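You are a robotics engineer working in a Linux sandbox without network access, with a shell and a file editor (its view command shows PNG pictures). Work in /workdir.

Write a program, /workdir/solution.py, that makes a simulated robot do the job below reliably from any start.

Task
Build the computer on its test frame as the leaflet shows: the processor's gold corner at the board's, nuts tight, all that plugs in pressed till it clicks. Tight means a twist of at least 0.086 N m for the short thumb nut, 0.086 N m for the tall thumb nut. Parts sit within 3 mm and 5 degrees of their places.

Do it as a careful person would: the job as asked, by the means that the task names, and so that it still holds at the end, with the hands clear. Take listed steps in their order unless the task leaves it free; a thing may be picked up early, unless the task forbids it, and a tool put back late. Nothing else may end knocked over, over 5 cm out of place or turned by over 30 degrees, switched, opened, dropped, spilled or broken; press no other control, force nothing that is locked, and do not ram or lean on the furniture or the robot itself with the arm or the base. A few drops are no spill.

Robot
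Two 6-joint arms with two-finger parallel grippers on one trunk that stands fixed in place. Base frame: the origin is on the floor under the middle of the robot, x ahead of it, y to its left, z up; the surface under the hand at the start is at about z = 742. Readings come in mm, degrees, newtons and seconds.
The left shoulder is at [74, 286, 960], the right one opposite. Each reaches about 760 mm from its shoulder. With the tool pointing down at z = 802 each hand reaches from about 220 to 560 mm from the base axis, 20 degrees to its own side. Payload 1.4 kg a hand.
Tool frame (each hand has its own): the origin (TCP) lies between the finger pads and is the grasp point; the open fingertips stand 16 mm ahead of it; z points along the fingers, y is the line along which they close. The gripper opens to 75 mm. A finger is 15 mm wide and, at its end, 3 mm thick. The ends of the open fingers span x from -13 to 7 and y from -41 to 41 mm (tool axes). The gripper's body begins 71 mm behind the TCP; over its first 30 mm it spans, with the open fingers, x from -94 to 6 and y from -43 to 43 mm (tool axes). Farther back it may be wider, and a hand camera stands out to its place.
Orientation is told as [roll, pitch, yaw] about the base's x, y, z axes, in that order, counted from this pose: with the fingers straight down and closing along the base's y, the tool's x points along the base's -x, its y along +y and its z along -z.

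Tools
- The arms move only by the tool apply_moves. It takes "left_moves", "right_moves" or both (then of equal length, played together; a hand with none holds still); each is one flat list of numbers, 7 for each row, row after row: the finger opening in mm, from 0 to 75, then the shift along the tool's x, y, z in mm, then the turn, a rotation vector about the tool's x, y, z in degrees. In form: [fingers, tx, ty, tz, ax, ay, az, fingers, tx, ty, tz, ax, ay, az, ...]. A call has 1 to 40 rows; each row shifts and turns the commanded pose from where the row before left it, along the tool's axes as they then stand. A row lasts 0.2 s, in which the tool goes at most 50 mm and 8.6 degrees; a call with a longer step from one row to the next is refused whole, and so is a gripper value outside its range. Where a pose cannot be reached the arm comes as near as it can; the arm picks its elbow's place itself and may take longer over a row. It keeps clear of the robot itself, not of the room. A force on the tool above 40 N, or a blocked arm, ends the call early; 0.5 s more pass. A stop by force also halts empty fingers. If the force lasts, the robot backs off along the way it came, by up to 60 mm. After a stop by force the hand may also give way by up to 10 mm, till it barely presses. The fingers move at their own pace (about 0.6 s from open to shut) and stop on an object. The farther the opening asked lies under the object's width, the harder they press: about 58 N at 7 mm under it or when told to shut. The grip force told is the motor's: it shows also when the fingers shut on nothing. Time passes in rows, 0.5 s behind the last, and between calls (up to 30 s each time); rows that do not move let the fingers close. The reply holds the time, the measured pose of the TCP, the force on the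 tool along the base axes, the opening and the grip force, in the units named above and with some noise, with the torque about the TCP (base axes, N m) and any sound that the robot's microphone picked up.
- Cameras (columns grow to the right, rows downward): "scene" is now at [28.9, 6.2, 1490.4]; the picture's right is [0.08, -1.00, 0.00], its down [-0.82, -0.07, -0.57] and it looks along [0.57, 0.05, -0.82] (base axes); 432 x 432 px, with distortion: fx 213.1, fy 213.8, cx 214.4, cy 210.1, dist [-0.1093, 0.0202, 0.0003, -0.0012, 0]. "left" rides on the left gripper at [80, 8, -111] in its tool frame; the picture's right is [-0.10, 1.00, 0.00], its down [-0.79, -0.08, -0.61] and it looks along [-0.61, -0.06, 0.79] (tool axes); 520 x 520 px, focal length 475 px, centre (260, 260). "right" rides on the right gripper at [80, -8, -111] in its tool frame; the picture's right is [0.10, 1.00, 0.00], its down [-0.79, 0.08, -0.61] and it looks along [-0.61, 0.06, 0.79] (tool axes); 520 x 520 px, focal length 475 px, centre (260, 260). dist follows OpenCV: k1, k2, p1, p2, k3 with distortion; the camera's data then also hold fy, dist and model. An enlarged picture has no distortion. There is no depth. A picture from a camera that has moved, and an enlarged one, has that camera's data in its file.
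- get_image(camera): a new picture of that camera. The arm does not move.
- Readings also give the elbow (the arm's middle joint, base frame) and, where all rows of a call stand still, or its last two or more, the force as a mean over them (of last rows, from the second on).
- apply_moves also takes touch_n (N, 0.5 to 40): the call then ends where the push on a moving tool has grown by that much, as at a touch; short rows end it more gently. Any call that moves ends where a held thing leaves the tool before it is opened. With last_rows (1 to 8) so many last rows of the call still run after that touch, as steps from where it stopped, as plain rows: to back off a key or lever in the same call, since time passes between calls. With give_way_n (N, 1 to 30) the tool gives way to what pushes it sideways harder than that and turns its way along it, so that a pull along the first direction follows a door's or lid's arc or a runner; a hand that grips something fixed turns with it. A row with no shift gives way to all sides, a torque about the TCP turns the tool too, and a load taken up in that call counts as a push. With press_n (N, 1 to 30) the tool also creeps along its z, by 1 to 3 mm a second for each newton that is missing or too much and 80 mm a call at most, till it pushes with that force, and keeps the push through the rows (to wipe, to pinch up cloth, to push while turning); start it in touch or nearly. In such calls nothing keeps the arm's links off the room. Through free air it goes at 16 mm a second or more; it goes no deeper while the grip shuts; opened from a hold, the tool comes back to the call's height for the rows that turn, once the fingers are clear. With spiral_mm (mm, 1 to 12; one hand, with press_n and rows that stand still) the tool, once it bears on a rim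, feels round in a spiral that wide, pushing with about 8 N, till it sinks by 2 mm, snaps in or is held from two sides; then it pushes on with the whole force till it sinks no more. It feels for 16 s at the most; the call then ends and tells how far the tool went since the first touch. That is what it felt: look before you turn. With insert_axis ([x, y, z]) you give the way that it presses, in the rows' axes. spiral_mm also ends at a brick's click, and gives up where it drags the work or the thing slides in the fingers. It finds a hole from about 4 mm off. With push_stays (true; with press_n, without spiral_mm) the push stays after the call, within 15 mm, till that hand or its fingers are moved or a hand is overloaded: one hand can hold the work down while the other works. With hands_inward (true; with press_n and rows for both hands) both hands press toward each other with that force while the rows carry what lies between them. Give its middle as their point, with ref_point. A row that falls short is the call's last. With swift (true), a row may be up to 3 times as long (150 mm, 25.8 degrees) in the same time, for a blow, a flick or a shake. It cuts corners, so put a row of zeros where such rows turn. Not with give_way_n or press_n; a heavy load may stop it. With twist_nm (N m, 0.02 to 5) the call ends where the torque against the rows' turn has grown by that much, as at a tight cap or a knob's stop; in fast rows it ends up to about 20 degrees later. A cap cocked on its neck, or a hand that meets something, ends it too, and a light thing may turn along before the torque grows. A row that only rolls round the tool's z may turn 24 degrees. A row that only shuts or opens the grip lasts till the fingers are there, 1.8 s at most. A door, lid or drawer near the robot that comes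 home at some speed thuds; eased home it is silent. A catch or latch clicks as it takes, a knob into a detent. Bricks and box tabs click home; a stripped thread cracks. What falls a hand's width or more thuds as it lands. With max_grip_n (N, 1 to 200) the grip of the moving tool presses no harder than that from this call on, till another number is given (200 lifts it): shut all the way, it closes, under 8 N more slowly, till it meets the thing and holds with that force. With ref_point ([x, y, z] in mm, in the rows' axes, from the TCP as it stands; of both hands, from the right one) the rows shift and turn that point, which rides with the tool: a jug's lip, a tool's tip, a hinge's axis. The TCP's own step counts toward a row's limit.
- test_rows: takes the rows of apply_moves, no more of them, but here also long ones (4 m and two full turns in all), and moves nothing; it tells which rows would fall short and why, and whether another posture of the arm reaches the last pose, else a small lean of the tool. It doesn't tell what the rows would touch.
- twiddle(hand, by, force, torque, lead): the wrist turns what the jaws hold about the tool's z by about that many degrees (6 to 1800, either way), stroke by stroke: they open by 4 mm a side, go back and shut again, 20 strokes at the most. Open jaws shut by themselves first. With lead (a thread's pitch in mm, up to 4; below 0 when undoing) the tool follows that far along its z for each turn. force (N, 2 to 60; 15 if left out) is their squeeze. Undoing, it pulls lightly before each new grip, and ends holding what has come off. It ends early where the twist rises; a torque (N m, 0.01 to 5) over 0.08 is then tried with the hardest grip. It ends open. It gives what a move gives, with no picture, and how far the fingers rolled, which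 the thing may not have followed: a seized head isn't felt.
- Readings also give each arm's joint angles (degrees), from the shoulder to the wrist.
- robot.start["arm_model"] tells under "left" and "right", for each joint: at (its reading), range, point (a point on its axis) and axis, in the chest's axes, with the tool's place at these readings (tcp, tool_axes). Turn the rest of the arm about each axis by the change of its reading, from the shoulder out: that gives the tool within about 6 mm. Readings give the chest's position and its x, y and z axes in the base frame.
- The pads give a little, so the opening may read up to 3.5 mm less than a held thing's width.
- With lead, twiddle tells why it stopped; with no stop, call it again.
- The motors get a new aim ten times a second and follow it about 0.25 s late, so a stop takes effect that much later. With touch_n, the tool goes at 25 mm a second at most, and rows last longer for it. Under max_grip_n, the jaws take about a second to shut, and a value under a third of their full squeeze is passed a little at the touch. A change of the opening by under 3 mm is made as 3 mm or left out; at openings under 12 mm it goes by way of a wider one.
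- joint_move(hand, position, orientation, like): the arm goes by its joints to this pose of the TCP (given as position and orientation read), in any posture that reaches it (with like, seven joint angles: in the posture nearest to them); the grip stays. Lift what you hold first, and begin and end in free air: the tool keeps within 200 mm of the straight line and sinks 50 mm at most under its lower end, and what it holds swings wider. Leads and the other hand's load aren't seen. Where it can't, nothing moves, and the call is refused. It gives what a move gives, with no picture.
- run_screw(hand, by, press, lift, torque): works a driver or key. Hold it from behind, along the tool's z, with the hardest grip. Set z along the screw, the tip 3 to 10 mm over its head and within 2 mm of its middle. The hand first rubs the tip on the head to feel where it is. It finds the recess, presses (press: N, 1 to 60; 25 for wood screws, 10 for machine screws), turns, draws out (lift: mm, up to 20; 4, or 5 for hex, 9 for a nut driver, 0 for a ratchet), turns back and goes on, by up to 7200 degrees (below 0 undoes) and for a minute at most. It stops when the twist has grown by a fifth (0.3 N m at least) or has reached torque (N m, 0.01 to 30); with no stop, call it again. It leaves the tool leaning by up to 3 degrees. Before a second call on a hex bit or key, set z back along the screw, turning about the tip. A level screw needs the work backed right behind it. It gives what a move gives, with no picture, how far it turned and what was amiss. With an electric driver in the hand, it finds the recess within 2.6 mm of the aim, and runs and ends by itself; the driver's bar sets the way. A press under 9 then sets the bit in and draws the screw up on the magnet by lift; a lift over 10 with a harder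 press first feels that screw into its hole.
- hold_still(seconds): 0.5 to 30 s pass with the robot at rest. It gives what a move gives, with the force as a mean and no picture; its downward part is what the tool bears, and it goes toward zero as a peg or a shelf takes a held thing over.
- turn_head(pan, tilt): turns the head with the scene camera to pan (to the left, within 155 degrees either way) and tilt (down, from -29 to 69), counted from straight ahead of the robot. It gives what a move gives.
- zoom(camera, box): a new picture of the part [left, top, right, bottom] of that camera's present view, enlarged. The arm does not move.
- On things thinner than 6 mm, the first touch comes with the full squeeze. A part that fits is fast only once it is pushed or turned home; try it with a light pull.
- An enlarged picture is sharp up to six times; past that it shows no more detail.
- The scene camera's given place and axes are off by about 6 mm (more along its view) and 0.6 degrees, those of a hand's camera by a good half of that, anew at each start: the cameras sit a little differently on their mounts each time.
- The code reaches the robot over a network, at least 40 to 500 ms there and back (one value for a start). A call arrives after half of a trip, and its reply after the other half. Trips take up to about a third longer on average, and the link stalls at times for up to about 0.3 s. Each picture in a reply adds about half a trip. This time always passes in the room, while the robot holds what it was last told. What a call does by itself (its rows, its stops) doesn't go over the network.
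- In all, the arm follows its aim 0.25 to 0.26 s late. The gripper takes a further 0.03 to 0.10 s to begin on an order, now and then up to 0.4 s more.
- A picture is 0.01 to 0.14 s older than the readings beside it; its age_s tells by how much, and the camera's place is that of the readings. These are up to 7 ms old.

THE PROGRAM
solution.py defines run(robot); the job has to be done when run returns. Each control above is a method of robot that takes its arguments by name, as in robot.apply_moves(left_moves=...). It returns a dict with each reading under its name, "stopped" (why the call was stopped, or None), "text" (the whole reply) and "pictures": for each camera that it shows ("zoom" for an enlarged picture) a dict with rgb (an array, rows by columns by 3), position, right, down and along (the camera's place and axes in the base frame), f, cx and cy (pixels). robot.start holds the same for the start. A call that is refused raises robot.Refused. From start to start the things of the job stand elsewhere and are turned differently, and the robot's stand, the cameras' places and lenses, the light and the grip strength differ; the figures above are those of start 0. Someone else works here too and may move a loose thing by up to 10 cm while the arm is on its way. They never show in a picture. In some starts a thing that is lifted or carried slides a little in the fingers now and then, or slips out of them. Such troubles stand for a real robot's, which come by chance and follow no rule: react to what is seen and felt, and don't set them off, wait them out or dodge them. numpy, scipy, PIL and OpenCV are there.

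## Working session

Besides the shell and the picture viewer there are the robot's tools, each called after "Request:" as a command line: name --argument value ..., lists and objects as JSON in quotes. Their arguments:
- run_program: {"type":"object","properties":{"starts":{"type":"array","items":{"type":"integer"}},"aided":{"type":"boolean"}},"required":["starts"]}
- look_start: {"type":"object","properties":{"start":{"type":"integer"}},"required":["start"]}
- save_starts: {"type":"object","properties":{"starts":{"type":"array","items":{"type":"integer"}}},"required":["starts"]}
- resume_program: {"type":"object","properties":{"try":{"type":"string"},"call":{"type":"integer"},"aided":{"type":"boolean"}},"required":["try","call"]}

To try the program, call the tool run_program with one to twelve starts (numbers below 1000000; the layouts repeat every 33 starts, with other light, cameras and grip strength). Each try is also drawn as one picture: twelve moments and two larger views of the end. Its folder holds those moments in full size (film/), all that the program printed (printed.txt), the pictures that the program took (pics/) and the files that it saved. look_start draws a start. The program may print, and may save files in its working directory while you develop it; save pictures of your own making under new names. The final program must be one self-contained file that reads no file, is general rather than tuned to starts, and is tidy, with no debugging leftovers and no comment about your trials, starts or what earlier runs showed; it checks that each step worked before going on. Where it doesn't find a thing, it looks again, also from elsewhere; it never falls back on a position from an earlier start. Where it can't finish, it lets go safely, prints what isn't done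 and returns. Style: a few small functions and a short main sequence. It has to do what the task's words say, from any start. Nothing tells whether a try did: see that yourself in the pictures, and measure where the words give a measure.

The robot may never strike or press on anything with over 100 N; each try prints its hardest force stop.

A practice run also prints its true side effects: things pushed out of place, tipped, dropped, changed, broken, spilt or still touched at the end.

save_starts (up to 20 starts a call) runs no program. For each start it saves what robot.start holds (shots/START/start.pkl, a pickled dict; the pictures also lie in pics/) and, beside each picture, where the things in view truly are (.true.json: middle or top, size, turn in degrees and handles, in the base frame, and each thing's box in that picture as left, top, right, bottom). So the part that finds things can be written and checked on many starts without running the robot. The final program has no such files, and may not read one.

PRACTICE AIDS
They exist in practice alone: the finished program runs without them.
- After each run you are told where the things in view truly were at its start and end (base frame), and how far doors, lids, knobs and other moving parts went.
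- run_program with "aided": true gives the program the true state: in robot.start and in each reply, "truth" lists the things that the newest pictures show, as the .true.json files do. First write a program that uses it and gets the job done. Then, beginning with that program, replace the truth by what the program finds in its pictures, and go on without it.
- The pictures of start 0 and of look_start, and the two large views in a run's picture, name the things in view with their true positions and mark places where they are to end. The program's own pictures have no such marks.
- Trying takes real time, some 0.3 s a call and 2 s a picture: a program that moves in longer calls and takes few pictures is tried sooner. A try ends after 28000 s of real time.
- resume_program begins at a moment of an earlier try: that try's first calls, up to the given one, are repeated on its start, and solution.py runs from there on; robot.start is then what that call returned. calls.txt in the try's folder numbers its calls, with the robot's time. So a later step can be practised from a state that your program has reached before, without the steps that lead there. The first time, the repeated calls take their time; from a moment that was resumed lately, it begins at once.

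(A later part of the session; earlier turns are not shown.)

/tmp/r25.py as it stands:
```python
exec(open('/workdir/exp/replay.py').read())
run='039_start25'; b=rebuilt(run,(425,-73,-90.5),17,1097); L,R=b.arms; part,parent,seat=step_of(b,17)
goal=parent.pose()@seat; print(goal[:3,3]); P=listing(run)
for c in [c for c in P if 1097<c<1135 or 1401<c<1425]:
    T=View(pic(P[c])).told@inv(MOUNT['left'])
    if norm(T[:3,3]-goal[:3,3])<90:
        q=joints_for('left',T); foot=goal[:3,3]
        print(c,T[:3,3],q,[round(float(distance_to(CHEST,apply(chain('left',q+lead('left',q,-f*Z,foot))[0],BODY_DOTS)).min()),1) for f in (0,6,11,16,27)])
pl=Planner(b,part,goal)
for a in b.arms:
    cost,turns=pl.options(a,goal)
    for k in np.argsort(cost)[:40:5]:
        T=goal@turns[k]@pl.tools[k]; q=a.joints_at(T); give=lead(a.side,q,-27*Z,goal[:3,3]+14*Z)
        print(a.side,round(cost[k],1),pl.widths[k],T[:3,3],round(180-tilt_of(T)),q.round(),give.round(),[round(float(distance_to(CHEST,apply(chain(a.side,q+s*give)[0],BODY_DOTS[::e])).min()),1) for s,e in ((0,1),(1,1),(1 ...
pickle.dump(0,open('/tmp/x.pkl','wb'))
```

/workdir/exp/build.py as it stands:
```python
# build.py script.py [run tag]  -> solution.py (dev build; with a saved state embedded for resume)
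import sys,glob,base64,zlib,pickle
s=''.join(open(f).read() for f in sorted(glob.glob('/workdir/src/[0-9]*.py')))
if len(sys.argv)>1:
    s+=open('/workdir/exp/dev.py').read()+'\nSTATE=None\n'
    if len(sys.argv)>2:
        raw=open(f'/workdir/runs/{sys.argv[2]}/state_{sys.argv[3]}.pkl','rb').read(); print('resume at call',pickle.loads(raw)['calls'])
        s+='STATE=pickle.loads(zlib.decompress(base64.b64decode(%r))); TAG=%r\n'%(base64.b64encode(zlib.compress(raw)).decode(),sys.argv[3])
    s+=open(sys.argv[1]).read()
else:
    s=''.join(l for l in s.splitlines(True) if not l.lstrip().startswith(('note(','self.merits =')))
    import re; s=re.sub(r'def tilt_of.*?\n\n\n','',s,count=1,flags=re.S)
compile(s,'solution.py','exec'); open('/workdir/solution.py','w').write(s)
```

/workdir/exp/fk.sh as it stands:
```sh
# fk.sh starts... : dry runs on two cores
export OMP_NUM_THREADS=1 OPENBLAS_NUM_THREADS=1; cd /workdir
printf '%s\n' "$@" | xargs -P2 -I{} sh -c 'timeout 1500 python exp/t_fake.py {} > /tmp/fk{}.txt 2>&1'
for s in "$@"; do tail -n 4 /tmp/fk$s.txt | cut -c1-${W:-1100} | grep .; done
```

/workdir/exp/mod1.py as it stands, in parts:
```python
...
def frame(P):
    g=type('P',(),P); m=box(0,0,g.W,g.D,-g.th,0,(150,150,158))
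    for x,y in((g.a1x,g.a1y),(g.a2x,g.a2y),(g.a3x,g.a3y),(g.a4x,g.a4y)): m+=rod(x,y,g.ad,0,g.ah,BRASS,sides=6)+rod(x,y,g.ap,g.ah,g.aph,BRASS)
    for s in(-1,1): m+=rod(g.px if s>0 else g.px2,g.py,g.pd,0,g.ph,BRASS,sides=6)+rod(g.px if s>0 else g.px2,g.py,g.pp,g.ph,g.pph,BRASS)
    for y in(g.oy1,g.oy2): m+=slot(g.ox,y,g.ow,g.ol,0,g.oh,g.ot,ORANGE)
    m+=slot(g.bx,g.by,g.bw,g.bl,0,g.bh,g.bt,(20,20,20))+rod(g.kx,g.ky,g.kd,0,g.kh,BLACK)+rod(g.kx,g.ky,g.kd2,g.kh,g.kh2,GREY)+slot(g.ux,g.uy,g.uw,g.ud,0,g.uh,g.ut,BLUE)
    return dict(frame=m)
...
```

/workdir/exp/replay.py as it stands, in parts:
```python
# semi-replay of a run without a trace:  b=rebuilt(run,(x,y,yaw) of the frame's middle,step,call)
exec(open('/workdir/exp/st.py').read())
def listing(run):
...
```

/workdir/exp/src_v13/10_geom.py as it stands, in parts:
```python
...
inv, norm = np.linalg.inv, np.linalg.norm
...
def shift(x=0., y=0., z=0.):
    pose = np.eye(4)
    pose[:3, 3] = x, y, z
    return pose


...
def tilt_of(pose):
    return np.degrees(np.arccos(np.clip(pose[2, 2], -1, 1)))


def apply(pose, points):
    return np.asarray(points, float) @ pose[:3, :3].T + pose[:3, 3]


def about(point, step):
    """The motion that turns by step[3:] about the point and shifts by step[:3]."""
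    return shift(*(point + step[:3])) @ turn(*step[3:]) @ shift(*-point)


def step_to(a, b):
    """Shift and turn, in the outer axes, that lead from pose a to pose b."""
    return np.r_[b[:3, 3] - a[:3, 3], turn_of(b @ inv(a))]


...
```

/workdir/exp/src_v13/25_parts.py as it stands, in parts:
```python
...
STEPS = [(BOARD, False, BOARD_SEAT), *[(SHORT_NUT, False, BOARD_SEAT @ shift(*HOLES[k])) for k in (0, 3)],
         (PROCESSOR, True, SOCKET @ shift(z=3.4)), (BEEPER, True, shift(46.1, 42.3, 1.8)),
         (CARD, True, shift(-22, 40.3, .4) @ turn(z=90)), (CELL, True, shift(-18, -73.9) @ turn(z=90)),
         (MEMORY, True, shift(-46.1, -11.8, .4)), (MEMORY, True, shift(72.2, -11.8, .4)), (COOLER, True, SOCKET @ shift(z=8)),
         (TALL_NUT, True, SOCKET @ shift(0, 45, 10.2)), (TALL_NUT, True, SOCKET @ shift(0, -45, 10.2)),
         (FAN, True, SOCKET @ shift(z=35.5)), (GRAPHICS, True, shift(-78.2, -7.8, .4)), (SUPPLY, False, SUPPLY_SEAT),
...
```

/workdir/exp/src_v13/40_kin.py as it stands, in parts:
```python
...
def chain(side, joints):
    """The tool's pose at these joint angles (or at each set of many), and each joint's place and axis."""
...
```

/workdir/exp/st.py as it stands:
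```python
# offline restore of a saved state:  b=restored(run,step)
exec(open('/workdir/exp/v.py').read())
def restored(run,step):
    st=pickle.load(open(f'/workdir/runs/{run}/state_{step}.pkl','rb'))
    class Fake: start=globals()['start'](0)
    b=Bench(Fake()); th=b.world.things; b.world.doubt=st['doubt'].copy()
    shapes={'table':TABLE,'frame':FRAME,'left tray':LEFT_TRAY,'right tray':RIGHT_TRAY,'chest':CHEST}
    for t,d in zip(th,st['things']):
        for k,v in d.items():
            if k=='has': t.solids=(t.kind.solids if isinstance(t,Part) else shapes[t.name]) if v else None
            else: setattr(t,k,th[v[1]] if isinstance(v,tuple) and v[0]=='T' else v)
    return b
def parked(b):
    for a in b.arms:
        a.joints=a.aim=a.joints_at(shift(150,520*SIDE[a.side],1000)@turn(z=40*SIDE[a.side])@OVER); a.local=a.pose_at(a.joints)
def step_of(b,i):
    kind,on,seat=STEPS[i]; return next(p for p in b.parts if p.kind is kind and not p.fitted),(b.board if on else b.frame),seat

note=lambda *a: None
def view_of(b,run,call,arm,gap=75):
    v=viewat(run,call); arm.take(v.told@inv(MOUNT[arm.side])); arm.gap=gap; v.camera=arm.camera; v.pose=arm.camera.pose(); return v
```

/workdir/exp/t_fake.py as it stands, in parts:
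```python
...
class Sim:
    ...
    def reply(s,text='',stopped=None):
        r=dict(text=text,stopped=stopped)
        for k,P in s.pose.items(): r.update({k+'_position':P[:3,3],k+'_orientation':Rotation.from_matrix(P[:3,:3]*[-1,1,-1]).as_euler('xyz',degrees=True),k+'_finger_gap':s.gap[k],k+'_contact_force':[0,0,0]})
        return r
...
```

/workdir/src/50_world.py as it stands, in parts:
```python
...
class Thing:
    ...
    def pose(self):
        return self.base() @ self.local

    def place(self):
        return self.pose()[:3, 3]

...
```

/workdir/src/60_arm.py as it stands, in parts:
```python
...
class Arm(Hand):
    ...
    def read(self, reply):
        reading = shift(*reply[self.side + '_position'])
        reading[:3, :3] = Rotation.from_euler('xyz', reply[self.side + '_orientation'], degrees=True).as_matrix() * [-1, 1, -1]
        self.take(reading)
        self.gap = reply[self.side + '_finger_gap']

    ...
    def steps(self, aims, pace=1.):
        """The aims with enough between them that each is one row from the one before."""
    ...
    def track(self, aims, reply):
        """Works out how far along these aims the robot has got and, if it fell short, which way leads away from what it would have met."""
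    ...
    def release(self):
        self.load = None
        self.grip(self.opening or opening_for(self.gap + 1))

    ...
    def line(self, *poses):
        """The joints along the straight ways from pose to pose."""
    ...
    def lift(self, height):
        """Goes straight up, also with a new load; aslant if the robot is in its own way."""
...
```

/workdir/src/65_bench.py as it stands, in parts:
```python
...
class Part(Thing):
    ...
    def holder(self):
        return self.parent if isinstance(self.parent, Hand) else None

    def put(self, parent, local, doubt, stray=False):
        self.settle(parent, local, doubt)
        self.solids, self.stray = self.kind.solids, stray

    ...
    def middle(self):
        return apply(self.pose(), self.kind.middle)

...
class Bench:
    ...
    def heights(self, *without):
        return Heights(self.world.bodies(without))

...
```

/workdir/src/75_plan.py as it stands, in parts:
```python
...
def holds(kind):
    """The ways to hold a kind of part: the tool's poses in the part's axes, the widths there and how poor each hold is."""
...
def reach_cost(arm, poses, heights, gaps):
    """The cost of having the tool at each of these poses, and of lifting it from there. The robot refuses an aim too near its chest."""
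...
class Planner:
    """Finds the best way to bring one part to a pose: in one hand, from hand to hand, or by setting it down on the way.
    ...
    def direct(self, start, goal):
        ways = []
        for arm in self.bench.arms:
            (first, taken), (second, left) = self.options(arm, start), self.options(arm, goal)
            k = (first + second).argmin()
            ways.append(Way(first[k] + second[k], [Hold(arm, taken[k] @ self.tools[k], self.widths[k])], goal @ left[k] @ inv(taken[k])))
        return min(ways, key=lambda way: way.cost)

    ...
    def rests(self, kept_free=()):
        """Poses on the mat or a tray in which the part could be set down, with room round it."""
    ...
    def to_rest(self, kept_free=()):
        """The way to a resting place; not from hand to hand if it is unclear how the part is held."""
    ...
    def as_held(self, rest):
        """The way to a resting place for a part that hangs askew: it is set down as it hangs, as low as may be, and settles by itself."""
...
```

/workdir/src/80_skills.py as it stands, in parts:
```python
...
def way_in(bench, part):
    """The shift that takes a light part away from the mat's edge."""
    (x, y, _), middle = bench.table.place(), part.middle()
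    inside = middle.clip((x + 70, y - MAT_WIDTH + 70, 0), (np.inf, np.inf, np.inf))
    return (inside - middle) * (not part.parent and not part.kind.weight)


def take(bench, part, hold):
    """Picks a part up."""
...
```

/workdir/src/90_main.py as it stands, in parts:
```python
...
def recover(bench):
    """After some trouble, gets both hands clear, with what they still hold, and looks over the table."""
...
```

```bash
cd /workdir; export OMP_NUM_THREADS=1; cat > /tmp/t14.py <<'E'
exec(open('/workdir/exp/st.py').read())
b=restored('038_start82',6); L,R=b.arms; parked(b)
for a in b.arms: a.refused=[]; a.escape=0*Z
for i in (6,7,13,14,15,17,18):
  kind=STEPS[i][0]; p=next(p for p in b.parts if p.kind is kind and not p.fitted); keep=p.parent,p.local
  T,W,poor=holds(kind); k=np.argmin(poor+9*(1+T[:,2,2]))
  for ang in (0,35,80):
    p.unseen=2; p.put(R,about(8*Z,np.r_[0,0,0,0,ang,0])@inv(T[k]),(1,)*6); R.load=p; R.gap=W[k]-1; t=time.time(); pl=Planner(b,p)
    try:
        w=pl.to_rest(); w2=min((pl.as_held(r) for r in pl.rests()),key=lambda w:w.cost)
        print(kind.name,ang,'direct' if w.holds else 'as held',round(w.cost,1),'| held',round(w2.cost,1),apply(w2.goal,kind.middle),'tilt',round(tilt_of(w2.goal)),'tool',round(180-tilt_of(w2.goal@inv(p.local))),'low',apply(w2.goal,kind.points)[:,2].min().round(1),'%.0fs'%(time.time()-t))
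    except Trouble as e: print(kind.name,ang,e)
  p.put(*keep,(1,)*6); R.load=None
a=L; a.aim=a.joints; way=a.steps(a.line(shift(z=-60)@a.pose()))
for text in ("left hand out of reach, approached as far as the arm can: row 2 (row 2: the arm would meet the other arm; short by 8.0 mm and 0.0 degrees)\nx","right hand out of reach, approached as far as the arm can: row 3 (row 3: the arm would meet the robot's body; short by 5.0 mm and 0.0 degrees)","left hand out of reach, approached as far as the arm can: row 1 (row 1: the arm would meet the robot's body; short by 5.0 mm and 0.0 degrees)",''):
    a.aim=a.joints; a.track(way,dict(text=text,stopped=None)); print(len(way),step_to(chain('left',a.joints)[0],chain('left',a.aim)[0]),a.escape,len(a.refused),a.adrift)
print(reach_cost(a,np.array([shift(z=-z)@a.pose() for z in (0,60,100)]),b.heights(*b.arms),[75]))
E
(python /tmp/t14.py > /tmp/o14.txt 2>&1 & python /tmp/r25.py 2>&1 | grep "^left\|^right\|Error" > /tmp/o25.txt; wait); cat /tmp/o14.txt /tmp/o25.txt
```

```text
coin cell 0 as held 2.8 | held 2.8 [ 294. -155.  752.] tilt 0 tool 0 low 742.0 3s
coin cell 35 as held 3.4 | held 3.4 [ 294.   -155.    751.96] tilt 5 tool 30 low 742.0 3s
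coin cell 80 as held 5.8 | held 5.8 [414. 157. 752.] tilt 35 tool 45 low 742.0 3s
memory module 0 as held 4.9 | held 4.9 [ 254.  -147.   760.3] tilt 0 tool 0 low 742.0 3s
memory module 35 as held 6.8 | held 6.8 [ 590.   -107.    766.01] tilt 5 tool 30 low 742.0 2s
memory module 80 as held 16.0 | held 16.0 [ 598.   -131.    792.04] tilt 40 tool 48 low 742.0 2s
graphics card 0 as held 10.0 | held 10.0 [ 598.   -107.    776.88] tilt 20 tool 20 low 742.0 3s
graphics card 35 as held 10.0 | held 10.0 [ 598.   -107.    775.85] tilt 21 tool 36 low 742.0 3s
graphics card 80 as held 17.0 | held 17.0 [ 606.   -107.    795.68] tilt 40 tool 48 low 742.0 3s
power supply 0 direct 0.2 | held 10.4 [ 246.  -147.   782.5] tilt 0 tool 0 low 742.0 3s
power supply 35 direct 0.7 | held 12.5 [ 246.   -147.    788.86] tilt 5 tool 30 low 742.0 3s
power supply 80 as held 21.9 | held 21.9 [590.   -99.   818.02] tilt 35 tool 45 low 742.0 3s
solid state drive 0 as held 13.1 | held 13.1 [ 590.   -107.    790.11] tilt 20 tool 20 low 742.0 2s
solid state drive 35 as held 14.0 | held 14.0 [ 590.   -107.    794.85] tilt 5 tool 30 low 742.0 2s
solid state drive 80 as held 16.7 | held 16.7 [ 598.   -131.    779.85] tilt 95 tool 25 low 742.0 2s
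boot stick 0 as held 6.5 | held 6.5 [ 278. -155.  767.] tilt 0 tool 0 low 742.0 3s
boot stick 35 as held 7.1 | held 7.1 [ 278.   -147.    767.43] tilt 5 tool 30 low 742.0 4s
boot stick 80 as held 9.0 | held 9.0 [390.   173.   765.92] tilt 35 tool 45 low 742.0 4s
aerial 0 as held 13.7 | held 13.7 [ 262. -147.  796.] tilt 0 tool 0 low 742.0 9s
aerial 35 as held 8.9 | held 8.9 [230.   253.   768.95] tilt 67 tool 36 low 742.0 9s
aerial 80 as held 4.0 | held 4.0 [ 230.   -171.    754.83] tilt 81 tool 20 low 740.1 9s
5 [  0.26   0.32 -16.07   0.     0.    -0.  ] [0. 1. 0.] 0 True
5 [  0.5    0.55 -36.02   0.     0.    -0.  ] [0. 1. 0.] 0 True
5 [ 0.14  0.18 -7.03  0.    0.   -0.  ] [1. 0. 0.] 1 True
5 [  0.82   0.88 -60.09   0.     0.01  -0.  ] [1. 0. 0.] 1 True
[ inf  inf 2.14]
left 5.2 17.3 [ 332.89 -172.64  796.01] 15 [  68.   62.   56.   56.  102. -114.] [  0.  10.   6.   6. -12.  -0.] [41.3, 7.2, 7.2]
left 7.0 17.3 [ 330.3  -172.61  786.67] 15 [  69.   62.   58.   55.  102. -113.] [  0.  10.   6.   6. -13.  -0.] [38.7, 5.5, 5.5]
left 7.1 17.3 [ 331.08 -172.62  783.78] 15 [  68.   63.   58.   54.  102. -114.] [  0.  10.   6.   6. -13.  -0.] [39.5, 6.1, 6.1]
left 7.2 17.3 [ 331.08 -172.62  802.78] 15 [  68.   61.   56.   57.  102. -114.] [  0.  10.   6.   6. -13.  -0.] [39.5, 4.9, 5.8]
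left 7.3 17.3 [ 330.05 -172.61  806.64] 15 [  69.   61.   56.   58.  102. -113.] [  0.  10.   6.   6. -13.  -0.] [38.5, 3.4, 5.0]
left 9.2 17.3 [ 331.85 -172.63  780.88] 15 [  68.   63.   58.   54.  102. -114.] [  0.  10.   6.   6. -12.  -0.] [40.2, 9.0, 9.0]
left 11.2 17.3 [ 330.05 -172.6   783.45] 20 [  70.   61.   62.   50.  106. -113.] [  0.  10.   6.   6. -15.  -0.] [32.4, 12.4, 14.7]
left 11.3 17.3 [ 329.37 -172.6   785.33] 20 [  70.   61.   62.   50.  106. -112.] [  0.  10.   6.   6. -15.  -0.] [31.8, 11.9, 13.3]
right 1.5 8.0 [ 334.24 -174.17  808.13] 5 [ 13.  16. 130.  34.  83. 105.] [0. 5. 4. 2. 9. 0.] [107.9, 72.3, 72.3]
right 1.6 8.0 [ 334.26 -172.66  807.19] 0 [ 16.  17. 129.  37.  88. 108.] [0. 5. 4. 2. 7. 0.] [108.1, 74.7, 74.7]
right 1.7 8.0 [ 334.26 -172.66  806.19] 0 [ 16.  17. 129.  36.  88. 108.] [0. 5. 4. 2. 7. 0.] [108.1, 74.6, 74.6]
right 2.4 8.0 [ 334.28 -171.16  808.13] 5 [ 19.  17. 126.  40.  93. 111.] [0. 5. 4. 1. 5. 0.] [108.5, 78.0, 78.0]
right 2.5 8.0 [ 334.28 -171.42  805.14] 5 [ 19.  18. 127.  39.  93. 111.] [0. 5. 4. 1. 5. 0.] [108.4, 77.7, 77.7]
right 3.2 8.0 [ 334.23 -175.49  806.95] 10 [ 10.  17. 132.  31.  78. 102.] [ 0.  5.  4.  2. 12.  1.] [107.7, 70.7, 70.7]
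right 11.6 17.3 [ 325.61 -172.55  805.88] 30 [ 30.   6. 145.   5. 103.  28.] [ 0.  5.  5. 10. -3. -0.] [7.8, -17.4, -17.4]
right 12.9 17.3 [ 327.11 -172.57  803.28] 30 [ 29.   7. 144.   4. 103.  28.] [ 0.  5.  5. 10. -3. -0.] [8.8, -20.3, -20.3]
```

```bash
cd /workdir; W=900 bash exp/fk.sh 4 12
```

```text
4 aside(beeper) H[-152.   12.]|0 l25=7|1 l1=7 l35=4 T3 (17s)|2 l32=3 T2|3 l0=2|4 l15r155=7|5 l10=1|6 l0=1|7 r30=2|8 r15=2|9 r15=1|10 l15=1 T3|11 l39=4 T3|12 r20=2|13 r40=3|14 r15=1|15 r40=6|16 r40=8|17 l5=2|18 r60=11 r4l105=5 (18s)|19 r45=4 sim 1671 cpu 132
12 H[-74.  -6.]|0 l0=3|1 l0r87=8 T3|2 l1=8 l35=4 T3 (16s)|3 l0=2|4 l9r86=8|5 l0=1|6 l10=1|7 r5=1|8 r10=1|9 r0=1|10 l41=4 T3|11 l1r88=6 T3|12 r5=1|13 r10=1|14 r40=2|15 r35=2|16 r30=2|17 r50=11|18 r35=2|19 r40=10 sim 1582 cpu 119
```

```bash
cd /workdir; for d in runs/03[5-8]_*; do echo "$(basename $d): $(grep -h 'TROUBLE\|FAILED' $d/trace.txt 2>/dev/null | sed 's/ t[0-9]* TROUBLE//; s/the //' | cut -c1-60 | tr '\n' ';' | cut -c1-420)"; done; cat src/30_vision.py | sed -n 1,208p | grep -n "def " 
```

```text
035_start35: 
036_start35: 
037_start35: 
038_start68: 462 beeper is not as it was;638 coin cell has turned in the fingers;1305 graphics card did not go into its seat;1433 graphics card did not go into its seat;1548 graphics card did not go into its seat;1686 graphics card did not go into its seat;1820 graphics card did not go into its seat;1820 t3459 FAILED 13 graphics card did not go into its seat;
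038_start69: 583 finned cooler has slipped out of the hand;
038_start70: 
038_start73: 499 memory module has slipped out of the hand;
038_start78: 529 fingers missed the memory module;
038_start81: 
038_start82: 36 left hand has lost its bearings;63 left hand has lost its bearings;497 fingers missed the beeper;
038_start83: 154 short thumb nut is not as it was;
8:    def __init__(self, picture, camera):
17:    def project(self, points):
21:    def rays(self, pixels):
25:    def on_level(self, pixels, z):
29:    def shows(self, pixels, margin=2):
36:def read_at(image, pixels):
40:def cast(view, scene, pixels):
65:def outline(view, bodies, others=(), spacing=5.):
101:def edge_evidence(view, pixels, normals, colours, known, reach):
115:def slopes(view, points, normals, pivot):
122:def fit(view, bodies, others, pivot, spread, reaches, start, spacing):
150:def orientation_field(view, blur):
157:def colour_match(seen, expected):
165:def slide(field, pixels, weights, reach):
174:def candidates(view, points, normals, pivot, spread, reach, count):
194:def locate(view, bodies, others, pivot, spread):
```

```bash
cd /workdir; diff <(sed -n '1,/development shim/p' runs/038_start68/solution.py) <(cat exp/src_v13/[0-9]*.py) | cut -c1-190 | head -120; grep -v "^[0-9]* t[0-9]*    [.~]" runs/038_start68/trace.txt | awk '$1>1150 && $1<1310' | cut -c1-150 | head -60
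```

```text
237a238,241
> def upended(height):
>     return [shift(z=height) @ turn(x=180)]
> 
> 
246c250
<               [((0, 0, z), Y, 12) for z in (10, 1, -1.5)] + [((0, 0, 8), Z, 16)], [UP, FLAT, OVER], 5.2, twins=[shift(z=16) @ OVER])
---
>               [((0, 0, z), Y, 12) for z in (10, 1, -1.5)] + [((0, 0, 8), Z, 16)], [UP, FLAT, OVER], 5.2, twins=upended(16))
248c252
<             2, [((0, 0, 21), X, 3.3), ((0, 0, 21), Y, 22)], [FLAT], 6.5)
---
>             2, [((0, 0, 21), X, 3.3), ((0, 0, 21), Y, 22)], [FLAT], 6.5, twins=upended(30))
252c256,257
<               2, [((0, y, z), X, 6) for y, z in ((0, 19), (0, 27.5), (-45, 27.5), (45, 27.5))] + [((0, y, 18.5), Z, 37) for y in (-40, 40)], [FLAT], 5.6)
---
>               2, [((0, y, z), X, 6) for y, z in ((0, 19), (0, 27.5), (-45, 27.5), (45, 27.5))] + [((0, y, 18.5), Z, 37) for y in (-40, 40)],
>               [FLAT], 5.6, twins=upended(38))
262c267
<                 + [((-7, y, 38.3), Z, 56.6) for y in (-30, 0, 30)], [FLAT, FLIPPED], 7.5, weight=1.5)
---
>                 + [((-7, y, 38.3), Z, 56.6) for y in (-30, 0, 30)], [FLAT, FLIPPED], 7.5, twins=upended(77), weight=1.5)
266c271
<              2, [((0, 0, z), X, 7) for z in (86, 65, 50)] + [((0, 0, 60), Y, 70)], [FLAT], 25.4)
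---
>              2, [((0, 0, z), X, 7) for z in (86, 65, 50)] + [((0, 0, 60), Y, 70)], [FLAT], 25.4, twins=upended(100))
270c275
<              2, [((0, 0, z), axis, width) for z in (41, 22) for axis, width in ((X, 8), (Y, 17.3))], [FLAT], 12)
---
>              2, [((0, 0, z), axis, width) for z in (41, 22) for axis, width in ((X, 8), (Y, 17.3))], [FLAT], 12, twins=upended(50))
494a500,501
>     if reach > 60 and len(points) > 150 and view.f < 600:
>         tries += [fit(view, bodies, others, pivot, spread, (20, 16, 12, 8, 8, 5), start, spacing) for start in starts[1:]]
638c645,646
<     DOUBT = np.r_[[2] * 3, [1.5] * 3, [.6, 1, 1, 2.5, 1.5, 2], [4] * 3, [.4] * 3, PLAY]
---
>     DOUBT = np.diag(np.r_[[2] * 3, [1.2] * 3, [.6, .8, .8, 3, 1.7, 2.2], [4] * 3, [.4] * 3, PLAY])
>     DOUBT[[12, 14], 9] = 9, -2  # an error of the wrist's pitch turns the hand more than it shifts it
641c649
<         super().__init__(world, side, None, doubt=self.DOUBT)
---
>         super().__init__(world, side, None, doubt=self.DOUBT.diagonal())
683c691
<         self.world.doubt[self.states, self.states] = np.diag(self.DOUBT ** 2)
---
>         self.world.doubt[self.states, self.states] = self.DOUBT @ self.DOUBT.T
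948,953c956,963
<     """How much better the colours in a view suit a shape in the other pose, at each pixel where the two poses differ."""
<     corners = view.project(apply(pose, np.concatenate([solid.box for solid in solids])))[0].clip(0, view.size - 1)
<     pixels = np.stack(np.meshgrid(*np.linspace(corners.min(0), corners.max(0), 60).T), -1)
<     (_, owner, first), (_, _, second) = (cast(view, [(solids, p), *scene], pixels.reshape(-1, 2)) for p in (pose, other))
<     seen, differ = read_at(view.rgb, pixels).reshape(-1, 3), (owner == 0) & (norm(first - second, axis=1) > 80)
<     border = (owner == 0) & ~differ & (cv2.dilate(np.uint8(differ).reshape(60, 60), np.ones((5, 5))).ravel() > 0)
---
>     """How much better a view's colours suit a shape in the other pose, at each pixel where the poses differ. Steep faces only mirror."""
>     corners = view.project(np.concatenate([apply(p, solid.box) for solid in solids for p in (pose, other)]))[0].clip(0, view.size - 2)
>     columns, rows = np.linspace(corners.min(0), corners.max(0) + 1, 70).T
>     pixels = np.stack(np.meshgrid(columns, rows), -1)
>     depths, (owner, _), (first, second) = zip(*(cast(view, [(solids, p), *scene], pixels.reshape(-1, 2)) for p in (pose, other)))
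>     slope = view.f * np.hypot(*np.gradient(np.log(depths).reshape(2, 70, 70), rows, columns, axis=(1, 2))).max(0).ravel()
>     seen, differ = read_at(view.rgb, pixels).reshape(-1, 3), norm(first - second, axis=1) > 80
>     border = (owner == 0) & ~differ & (cv2.dilate(np.uint8(differ).reshape(70, 70), np.ones((5, 5))).ravel() > 0)
955c965
<     return list((colour_match(seen, second) - colour_match(seen, first))[differ])
---
>     return list((colour_match(seen, second) - colour_match(seen, first))[differ & (slope < 3)])
1066c1076
<         self.gap, self.force = reply[self.side + '_finger_gap'], np.array(reply[self.side + '_contact_force'])
---
>         self.gap = reply[self.side + '_finger_gap']
1925c1935
<     if False in bench.world.observe(part, view) or part.turn_round([view]):
---
>     if False in bench.world.observe(part, view) or (part.kind is PROCESSOR or not part.parent) and part.turn_round([view]):
1988c1998
< def let_go(bench, part, parent):
---
> def let_go(part, parent):
2008c2018
<     let_go(bench, part, None)
---
>     let_go(part, None)
2205c2215
<                 let_go(bench, part, parent)
---
>                 let_go(part, parent)
2222c2232
<         let_go(bench, part, parent)
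---
>         let_go(part, parent)
2325c2335,2336
<     if bench.attempt % 3 == 0 or not any(arm.load for arm in bench.arms):
---
>     afresh = bench.attempt % 3 == 0
>     if afresh or not any(arm.load for arm in bench.arms):
2327c2338
<     calibrate(bench, [arm for arm in bench.arms if not arm.load and (arm.misses or bench.attempt % 3 == 0)])
---
>     calibrate(bench, [arm for arm in bench.arms if not arm.load and (arm.misses or afresh)])
2329c2340
<         if arm.load and arm.load.stray:
---
>         if arm.load and (arm.load.stray or afresh):
2344a2356
>             print(f'Trying again: {trouble}.')
2357c2369
<     bench, steps = Bench(robot), list(STEPS)
---
>     bench = Bench(robot)
2363,2364c2375
<         while steps:
<             kind, on_board, seat = steps[0]
---
>         for kind, on_board, seat in STEPS:
2367d2377
<             steps.pop(0)
2370c2380
<         print(f'Stopped: {trouble}. Not fitted:', ', '.join(kind.name for kind, _, _ in steps))
---
>         print(f'Stopped: {trouble}. Not fitted:', ', '.join(part.name for part in bench.parts if not part.fitted))
1160 t2399   landed [ 0.1 -0.8 -0.7 -0.3 -0.3  0.1]
1160 t2399   grasp off [ 0.1 -0.8 -0.7 -0.3 -0.3  0.1]
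1175 t2422   pass off [-0.9  0.7  0.6 -0.3  0.1 -0.2]
1181 t2442   watcher 2.52 [  7.  317.5 205.7]
1185 t2451   off [ 2.5  2.1 25.2  0.4 -0.8 -0.3]
1188 t2455   off [-0.9  0.1 13.8 -0.8  2.3  0.4]
1191 t2462   pecked [-2.9 -0.2 -1.  -0.2  0.5 -0.1] [0. 0.]
1193 t2462   off [-0.6  1.8 -2.5  0.2 -0.3 -0.3]
1194 t2466   pressed 6 [ 1.5 -1.  -0.4] [-0.7  0.8  3.7]
1195 t2467   pressed 11 [ 1.7 -1.5 -1.1] [-3.2 -0.4  7.6]
1196 t2469   pressed 16 [ 1.9 -1.9 -1.6] [ 1.1  1.3 11.9]
1197 t2470   pressed 21 [ 2.  -2.2 -2.3] [-3.1 -0.8 16.3]
1198 t2472   pressed 26 [ 1.9 -2.4 -2.8] [-1.8  0.4 20.8]
1199 t2473   pressed 31 [ 1.7 -2.8 -3.7] [-0.2  0.9 25.2]
1202 t2475   off [ 0.6  0.8 -2.5 -0.1 -1.1 -0.5]
1203 t2480   pecked [-3.3 -0.8 -1.8  0.2  0.8 -0. ] [ 0.  -0.3]
1205 t2480   off [-2.5 -2.  -2.8  0.1  0.1 -0.1]
1206 t2484   pressed 6 [ 1.8 -1.  -1.2] [0.9 0.6 2.7]
1207 t2485   pressed 11 [ 2.6 -1.5 -1.6] [0.8 0.3 7.4]
1208 t2486   pressed 16 [ 2.4 -1.7 -2. ] [ 1.8  0.5 11. ]
1209 t2488   pressed 21 [ 2.7 -2.2 -2.9] [ 0.9  0.8 16.5]
1210 t2490   pressed 26 [ 2.8 -2.4 -3.4] [ 1.7  0.8 20.8]
1211 t2491   pressed 31 [ 2.1 -1.7 -3.8] [ 0.   0.4 25.4]
1214 t2492   off [-2.5 -2.1 -2.9  0.1 -0.2 -0.2]
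1215 t2497   pecked [-2.1 -1.5 -0.7 -0.4  0.6 -0.3] [0.8 0.9]
1217 t2497   off [-2.2 -2.3 -1.3 -0.5  0.4 -0.4]
1218 t2501   pressed 6 [ 1.9 -1.1 -1.6] [1.  0.4 2.4]
1219 t2502   pressed 11 [ 2.4 -1.3 -2.1] [2.8 1.5 8.1]
1220 t2504   pressed 16 [ 1.5 -1.  -3.2] [ 0.6 -0.7 11.9]
1221 t2505   pressed 21 [ 2.  -1.6 -3.8] [ 0.6 -0.2 16.2]
1222 t2507   pressed 26 [ 2.3 -1.8 -4.3] [-0.8 -0.2 20.5]
1223 t2508   pressed 31 [ 2.3 -2.6 -4.9] [ 0.5 -0.2 25.7]
1226 t2510   off [-2.7 -2.3 -2.9  0.1  0.4 -1.1]
1229 t2514   off [ 1.6 -0.5 11.1 -0.  -0.2 -0.2]
1230 t2518   pecked [-1.2  0.4  0.3 -0.2  1.  -0.1] [2.1 1.4]
1232 t2518   off [-0.5  1.2  0.3 -0.   0.9 -0.2]
1233 t2522   pressed 6 [ 2.  -0.7 -3.4] [ 0.  -0.5  2.2]
1234 t2523   pressed 11 [ 2.  -0.4 -4.3] [-1.8 -1.6  8.5]
1235 t2525   pressed 16 [ 2.3 -1.3 -5. ] [-0.8 -1.3 12. ]
1236 t2526   pressed 21 [ 3.  -2.  -5.4] [ 0.7  1.3 16.5]
1237 t2528   pressed 26 [ 2.7 -2.  -6. ] [-0.4  0.  19.8]
1238 t2529   pressed 31 [ 2.5 -2.6 -6.6] [ 1.2  0.4 25.8]
1241 t2531   off [-0.4  1.  -3.1  0.2  1.  -0.8]
1242 t2536   pecked [-0.   1.1  0.1  0.2  0.4 -0. ] [2.5 1.5]
1244 t2536   off [ 0.3  1.9 -0.1  0.1  0.6 -0.1]
1245 t2539   pressed 6 [ 2.3 -1.9 -3. ] [2.7 1.2 2.2]
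1246 t2541   pressed 11 [ 2.3 -1.4 -3.3] [9.2 2.8 7.3]
1247 t2543   pressed 16 [ 2.  -2.2 -4.3] [-2.8 -2.7 10.3]
1248 t2544   pressed 21 [ 2.5 -2.6 -4.8] [-1.5 -1.2 14.8]
1249 t2546   pressed 26 [ 2.6 -2.7 -5. ] [ 0.2  1.5 20.1]
1250 t2547   pressed 31 [ 2.8 -3.5 -5.9] [-0.8  0.  25.5]
1253 t2549   off [-1.1  1.1 -3.   0.1  1.1 -0.7]
1254 t2554   pecked [0.5 2.5 0.1 0.2 0.6 0.1] [2.3 0.9]
1256 t2554   off [ 1.5  1.2  0.3 -0.1  0.7  0. ]
1257 t2558   pressed 6 [ 1.6 -0.7 -3.2] [6.1 3.3 2.4]
1258 t2559   pressed 11 [ 2.1 -2.4 -4.3] [0.  0.4 6.7]
1259 t2561   pressed 16 [ 2.5 -2.6 -5. ] [ 4.4  3.4 11.6]
1260 t2562   pressed 21 [ 1.8 -1.9 -5.3] [ 0.6 -1.5 15.7]
1261 t2564   pressed 26 [ 2.3 -2.5 -5.9] [ 4.3  1.5 20.4]
1262 t2565   pressed 31 [ 2.6 -2.8 -6.9] [-0.5  0.  24.3]
```

```bash
cd /workdir; python - <<'E'
import glob,re,collections
R=collections.defaultdict(list); PK=collections.defaultdict(list)
for f in sorted(glob.glob('runs/03[0-8]_*/trace.txt')):
    L=open(f).read().split('\n'); name=None; n=0
    for i,l in enumerate(L):
        m=re.search(r'STEP \d+ (.*)',l)
        if m:
            if name and n: PK[name].append(n)
            name=m[1]; n=0
        n+='pecked' in l
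        if 'snap' in l and 'pressed' in L[i+1]: R[name].append(int(re.search(r'pressed (\d+)',L[i+1])[1]))
for k,v in R.items(): print(k,sorted(collections.Counter(v).items()))
print()
for k,v in PK.items(): print(k,sorted(collections.Counter(v).items()))
E
```

```text
beeper [(6, 7), (11, 13), (16, 10)]
wireless card [(6, 2), (11, 27), (16, 3)]
coin cell [(6, 2), (11, 10), (16, 15), (21, 2)]
memory module [(16, 2), (21, 58), (26, 3), (31, 1)]
cooler fan [(16, 18), (21, 14)]
graphics card [(21, 31)]
solid state drive [(6, 32), (11, 10), (16, 21), (26, 1)]
boot stick [(16, 29), (21, 3)]
aerial [(6, 5), (11, 6), (16, 44), (21, 5)]

main board [(1, 24), (2, 6), (5, 1), (6, 1)]
short thumb nut [(1, 36), (2, 11), (3, 10), (4, 4), (6, 1), (10, 1)]
processor [(1, 22), (2, 6), (3, 2), (4, 1), (5, 1)]
beeper [(1, 16), (2, 8), (3, 3), (4, 1), (5, 1), (9, 1), (10, 1), (16, 1)]
wireless card [(1, 28), (2, 3), (3, 1)]
coin cell [(1, 11), (2, 6), (3, 2), (4, 7), (6, 1), (7, 2), (8, 2), (23, 1)]
memory module [(1, 60), (2, 3), (4, 1)]
finned cooler [(1, 27), (2, 3), (3, 1), (4, 1)]
tall thumb nut [(1, 35), (2, 15), (3, 6), (4, 5), (5, 2), (7, 1)]
cooler fan [(1, 17), (2, 10), (3, 4), (4, 1)]
graphics card [(1, 27), (2, 3), (4, 1), (45, 1)]
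power supply [(1, 26), (2, 2), (3, 3)]
solid state drive [(1, 54), (2, 6), (3, 3), (5, 1)]
boot stick [(1, 26), (2, 3), (3, 3)]
aerial [(1, 49), (2, 12), (3, 1), (4, 1), (17, 1)]
check [(1, 1)]
```

```bash
cd /workdir; python exp/build.py; cp solution.py exp/final_v14.py; rm -rf exp/src_v14; cp -r src exp/src_v14; grep -n "note(\|check_loads\|righted\|open(\|traceback" solution.py; python -m pyflakes solution.py 2>&1 | head; diff exp/final_v13.py solution.py | grep -c '^>' ; sed -n '/def lift/,/def route/p' solution.py
```

```text
python3.13: No module named pyflakes
144
    def lift(self, height):
        """Goes straight up, also with a new load; aslant if the robot is in its own way."""
        out = way_out(apply(self.pose(), self.dots()))
        if out[0, 3] > 2:
            self.move(self.line(shift(z=10) @ self.pose(), shift(z=10) @ out @ self.pose()), expected='out of reach')
        goal = shift(z=height) @ self.pose()
        for _ in range(4):
            self.vague += 9
            if 'out of reach' in self.move(self.line(goal), expected='out of reach')['text']:
                goal = shift(*20 * self.escape) @ goal
            missing = goal[2, 3] - self.place()[2]
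            if missing < max(8, height / 4):
                break
        if missing > max(8, height / 4) and self.headroom([self.pose()], 0)[0] < 8:
            if self.load and missing > height - 5 and not self.adrift:
                self.lose_load()
            raise Trouble(f'the {self.side} hand is caught')
        if self.adrift:
            self.resume()

    def resume(self):
        """After a move that was cut short, draws away from what the arm would have met and sets the robot's commanded pose anew."""
        self.sidestep(40 * self.escape)
        aim, pose, self.adrift, self.escape = self.joints, chain(self.side, self.joints)[0], False, 0 * Z
        angles = Rotation.from_matrix(pose[:3, :3] * [-1, 1, -1]).as_euler('xyz', degrees=True)
        with contextlib.suppress(self.bench.robot.Refused):
            self.bench.call('joint_move', hand=self.side, position=pose[:3, 3].tolist(), orientation=angles.tolist(),
                            like=np.insert(aim, 2, 0).tolist())
            self.aim, self.bias = aim, self.bias + aim - self.holding(self.joints)

    def route(self, pose):
```

```bash
cd /workdir; export OMP_NUM_THREADS=1; cat > /tmp/at.py <<'E'
class Ref(Exception): pass
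b.robot.Refused=Ref
def jm(**k): print('joint_move',k['hand']); return b.robot.reply()
b.robot.joint_move=jm
x,y,_=b.table.place(); print(x,y)
part.put(None,shift(max(x+15,205),-20,742),(1,)*6); print(way_in(b,part))
way=Planner(b,part).to_rest(); take(b,part,way.holds[0]); a=part.holder(); print(part.middle())
a.adrift=True; a.escape=X; a.lift(40); print(part.middle(),a.adrift,a.escape)
part.stray=True
for b.attempt in (1,2,3): recover(b); print(part.middle(),part.parent,part.stray,part.unseen)
part.stray=False; way=Planner(b,part).to_rest(); take(b,part,way.holds[0]); a=part.holder(); b.robot.width[a.side]=0
try: a.lift(20)
except Trouble as e: print(e,part.middle())
E
AT=1 python exp/t_fake.py 12 2>&1 | tail -20
```

```text
248.0 367.0
[55.  0.  0.]
[263.05 -19.95 797.96]
joint_move right
[303.1  -19.89 837.95] False [0. 0. 0.]
[ 355.03 -162.99  751.07] None True 1
[ 355.03 -162.99  751.07] None True 1
[ 355.03 -162.99  751.07] None True 1
the short thumb nut has slipped out of the hand [ 355.07 -163.06  752.1 ]
```

```bash
cd /workdir; export OMP_NUM_THREADS=1; cat > /tmp/at.py <<'E'
x,y,_=b.table.place(); print(b.frame.place())
for yy in (-200,250):
    part.put(None,shift(max(x+15,205),yy,742),(1,)*6); print(way_in(b,part))
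    pl=Planner(b,part); way=pl.direct(pl.start,pl.start); take(b,part,way.holds[0]); a=part.holder(); print(part.middle()); a.release()
E
AT=1 python exp/t_fake.py 12 2>&1 | tail -20
```

```text
[406.04  -1.18 749.14]
[55.  0.  0.]
Traceback (most recent call last):
  File "/workdir/exp/t_fake.py", line 66, in <module>
    if os.environ.get('AT')==str(i): exec(open('/tmp/at.py').read()); sys.exit()
                                     ~~~~^^^^^^^^^^^^^^^^^^^^^^^^^^^
  File "<string>", line 4, in <module>
  File "/workdir/src/80_skills.py", line 179, in take
    arm.lift(16)
    ~~~~~~~~^^^^
  File "/workdir/src/60_arm.py", line 164, in lift
    raise Trouble(f'the {self.side} hand is caught')
Trouble: the left hand is caught
```

```bash
cd /workdir; export OMP_NUM_THREADS=1; cat > /tmp/at.py <<'E'
x,y,_=b.table.place(); print(b.frame.place())
for yy in (-420,-300,-200,200,330):
    part.put(None,shift(max(x+15,205),yy,742),(1,)*6); print(way_in(b,part))
    pl=Planner(b,part); way=pl.direct(pl.start,pl.start); print(way.cost)
    if np.isfinite(way.cost): take(b,part,way.holds[0]); a=part.holder(); print(part.middle()); a.release()
E
AT=1 python exp/t_fake.py 12 2>&1 | tail -20
```

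```text
[406.04  -1.18 749.14]
[55. 36.  0.]
1.086666488236859
[ 318.09 -384.04  797.94]
[55.  0.  0.]
1.217013542466408
[ 318.1  -300.01  797.94]
[55.  0.  0.]
inf
[55.  0.  0.]
1.1498537191640694
[301.59 199.96 797.94]
[55.  0.  0.]
1.1833798242567084
[318.1  330.01 797.94]
```

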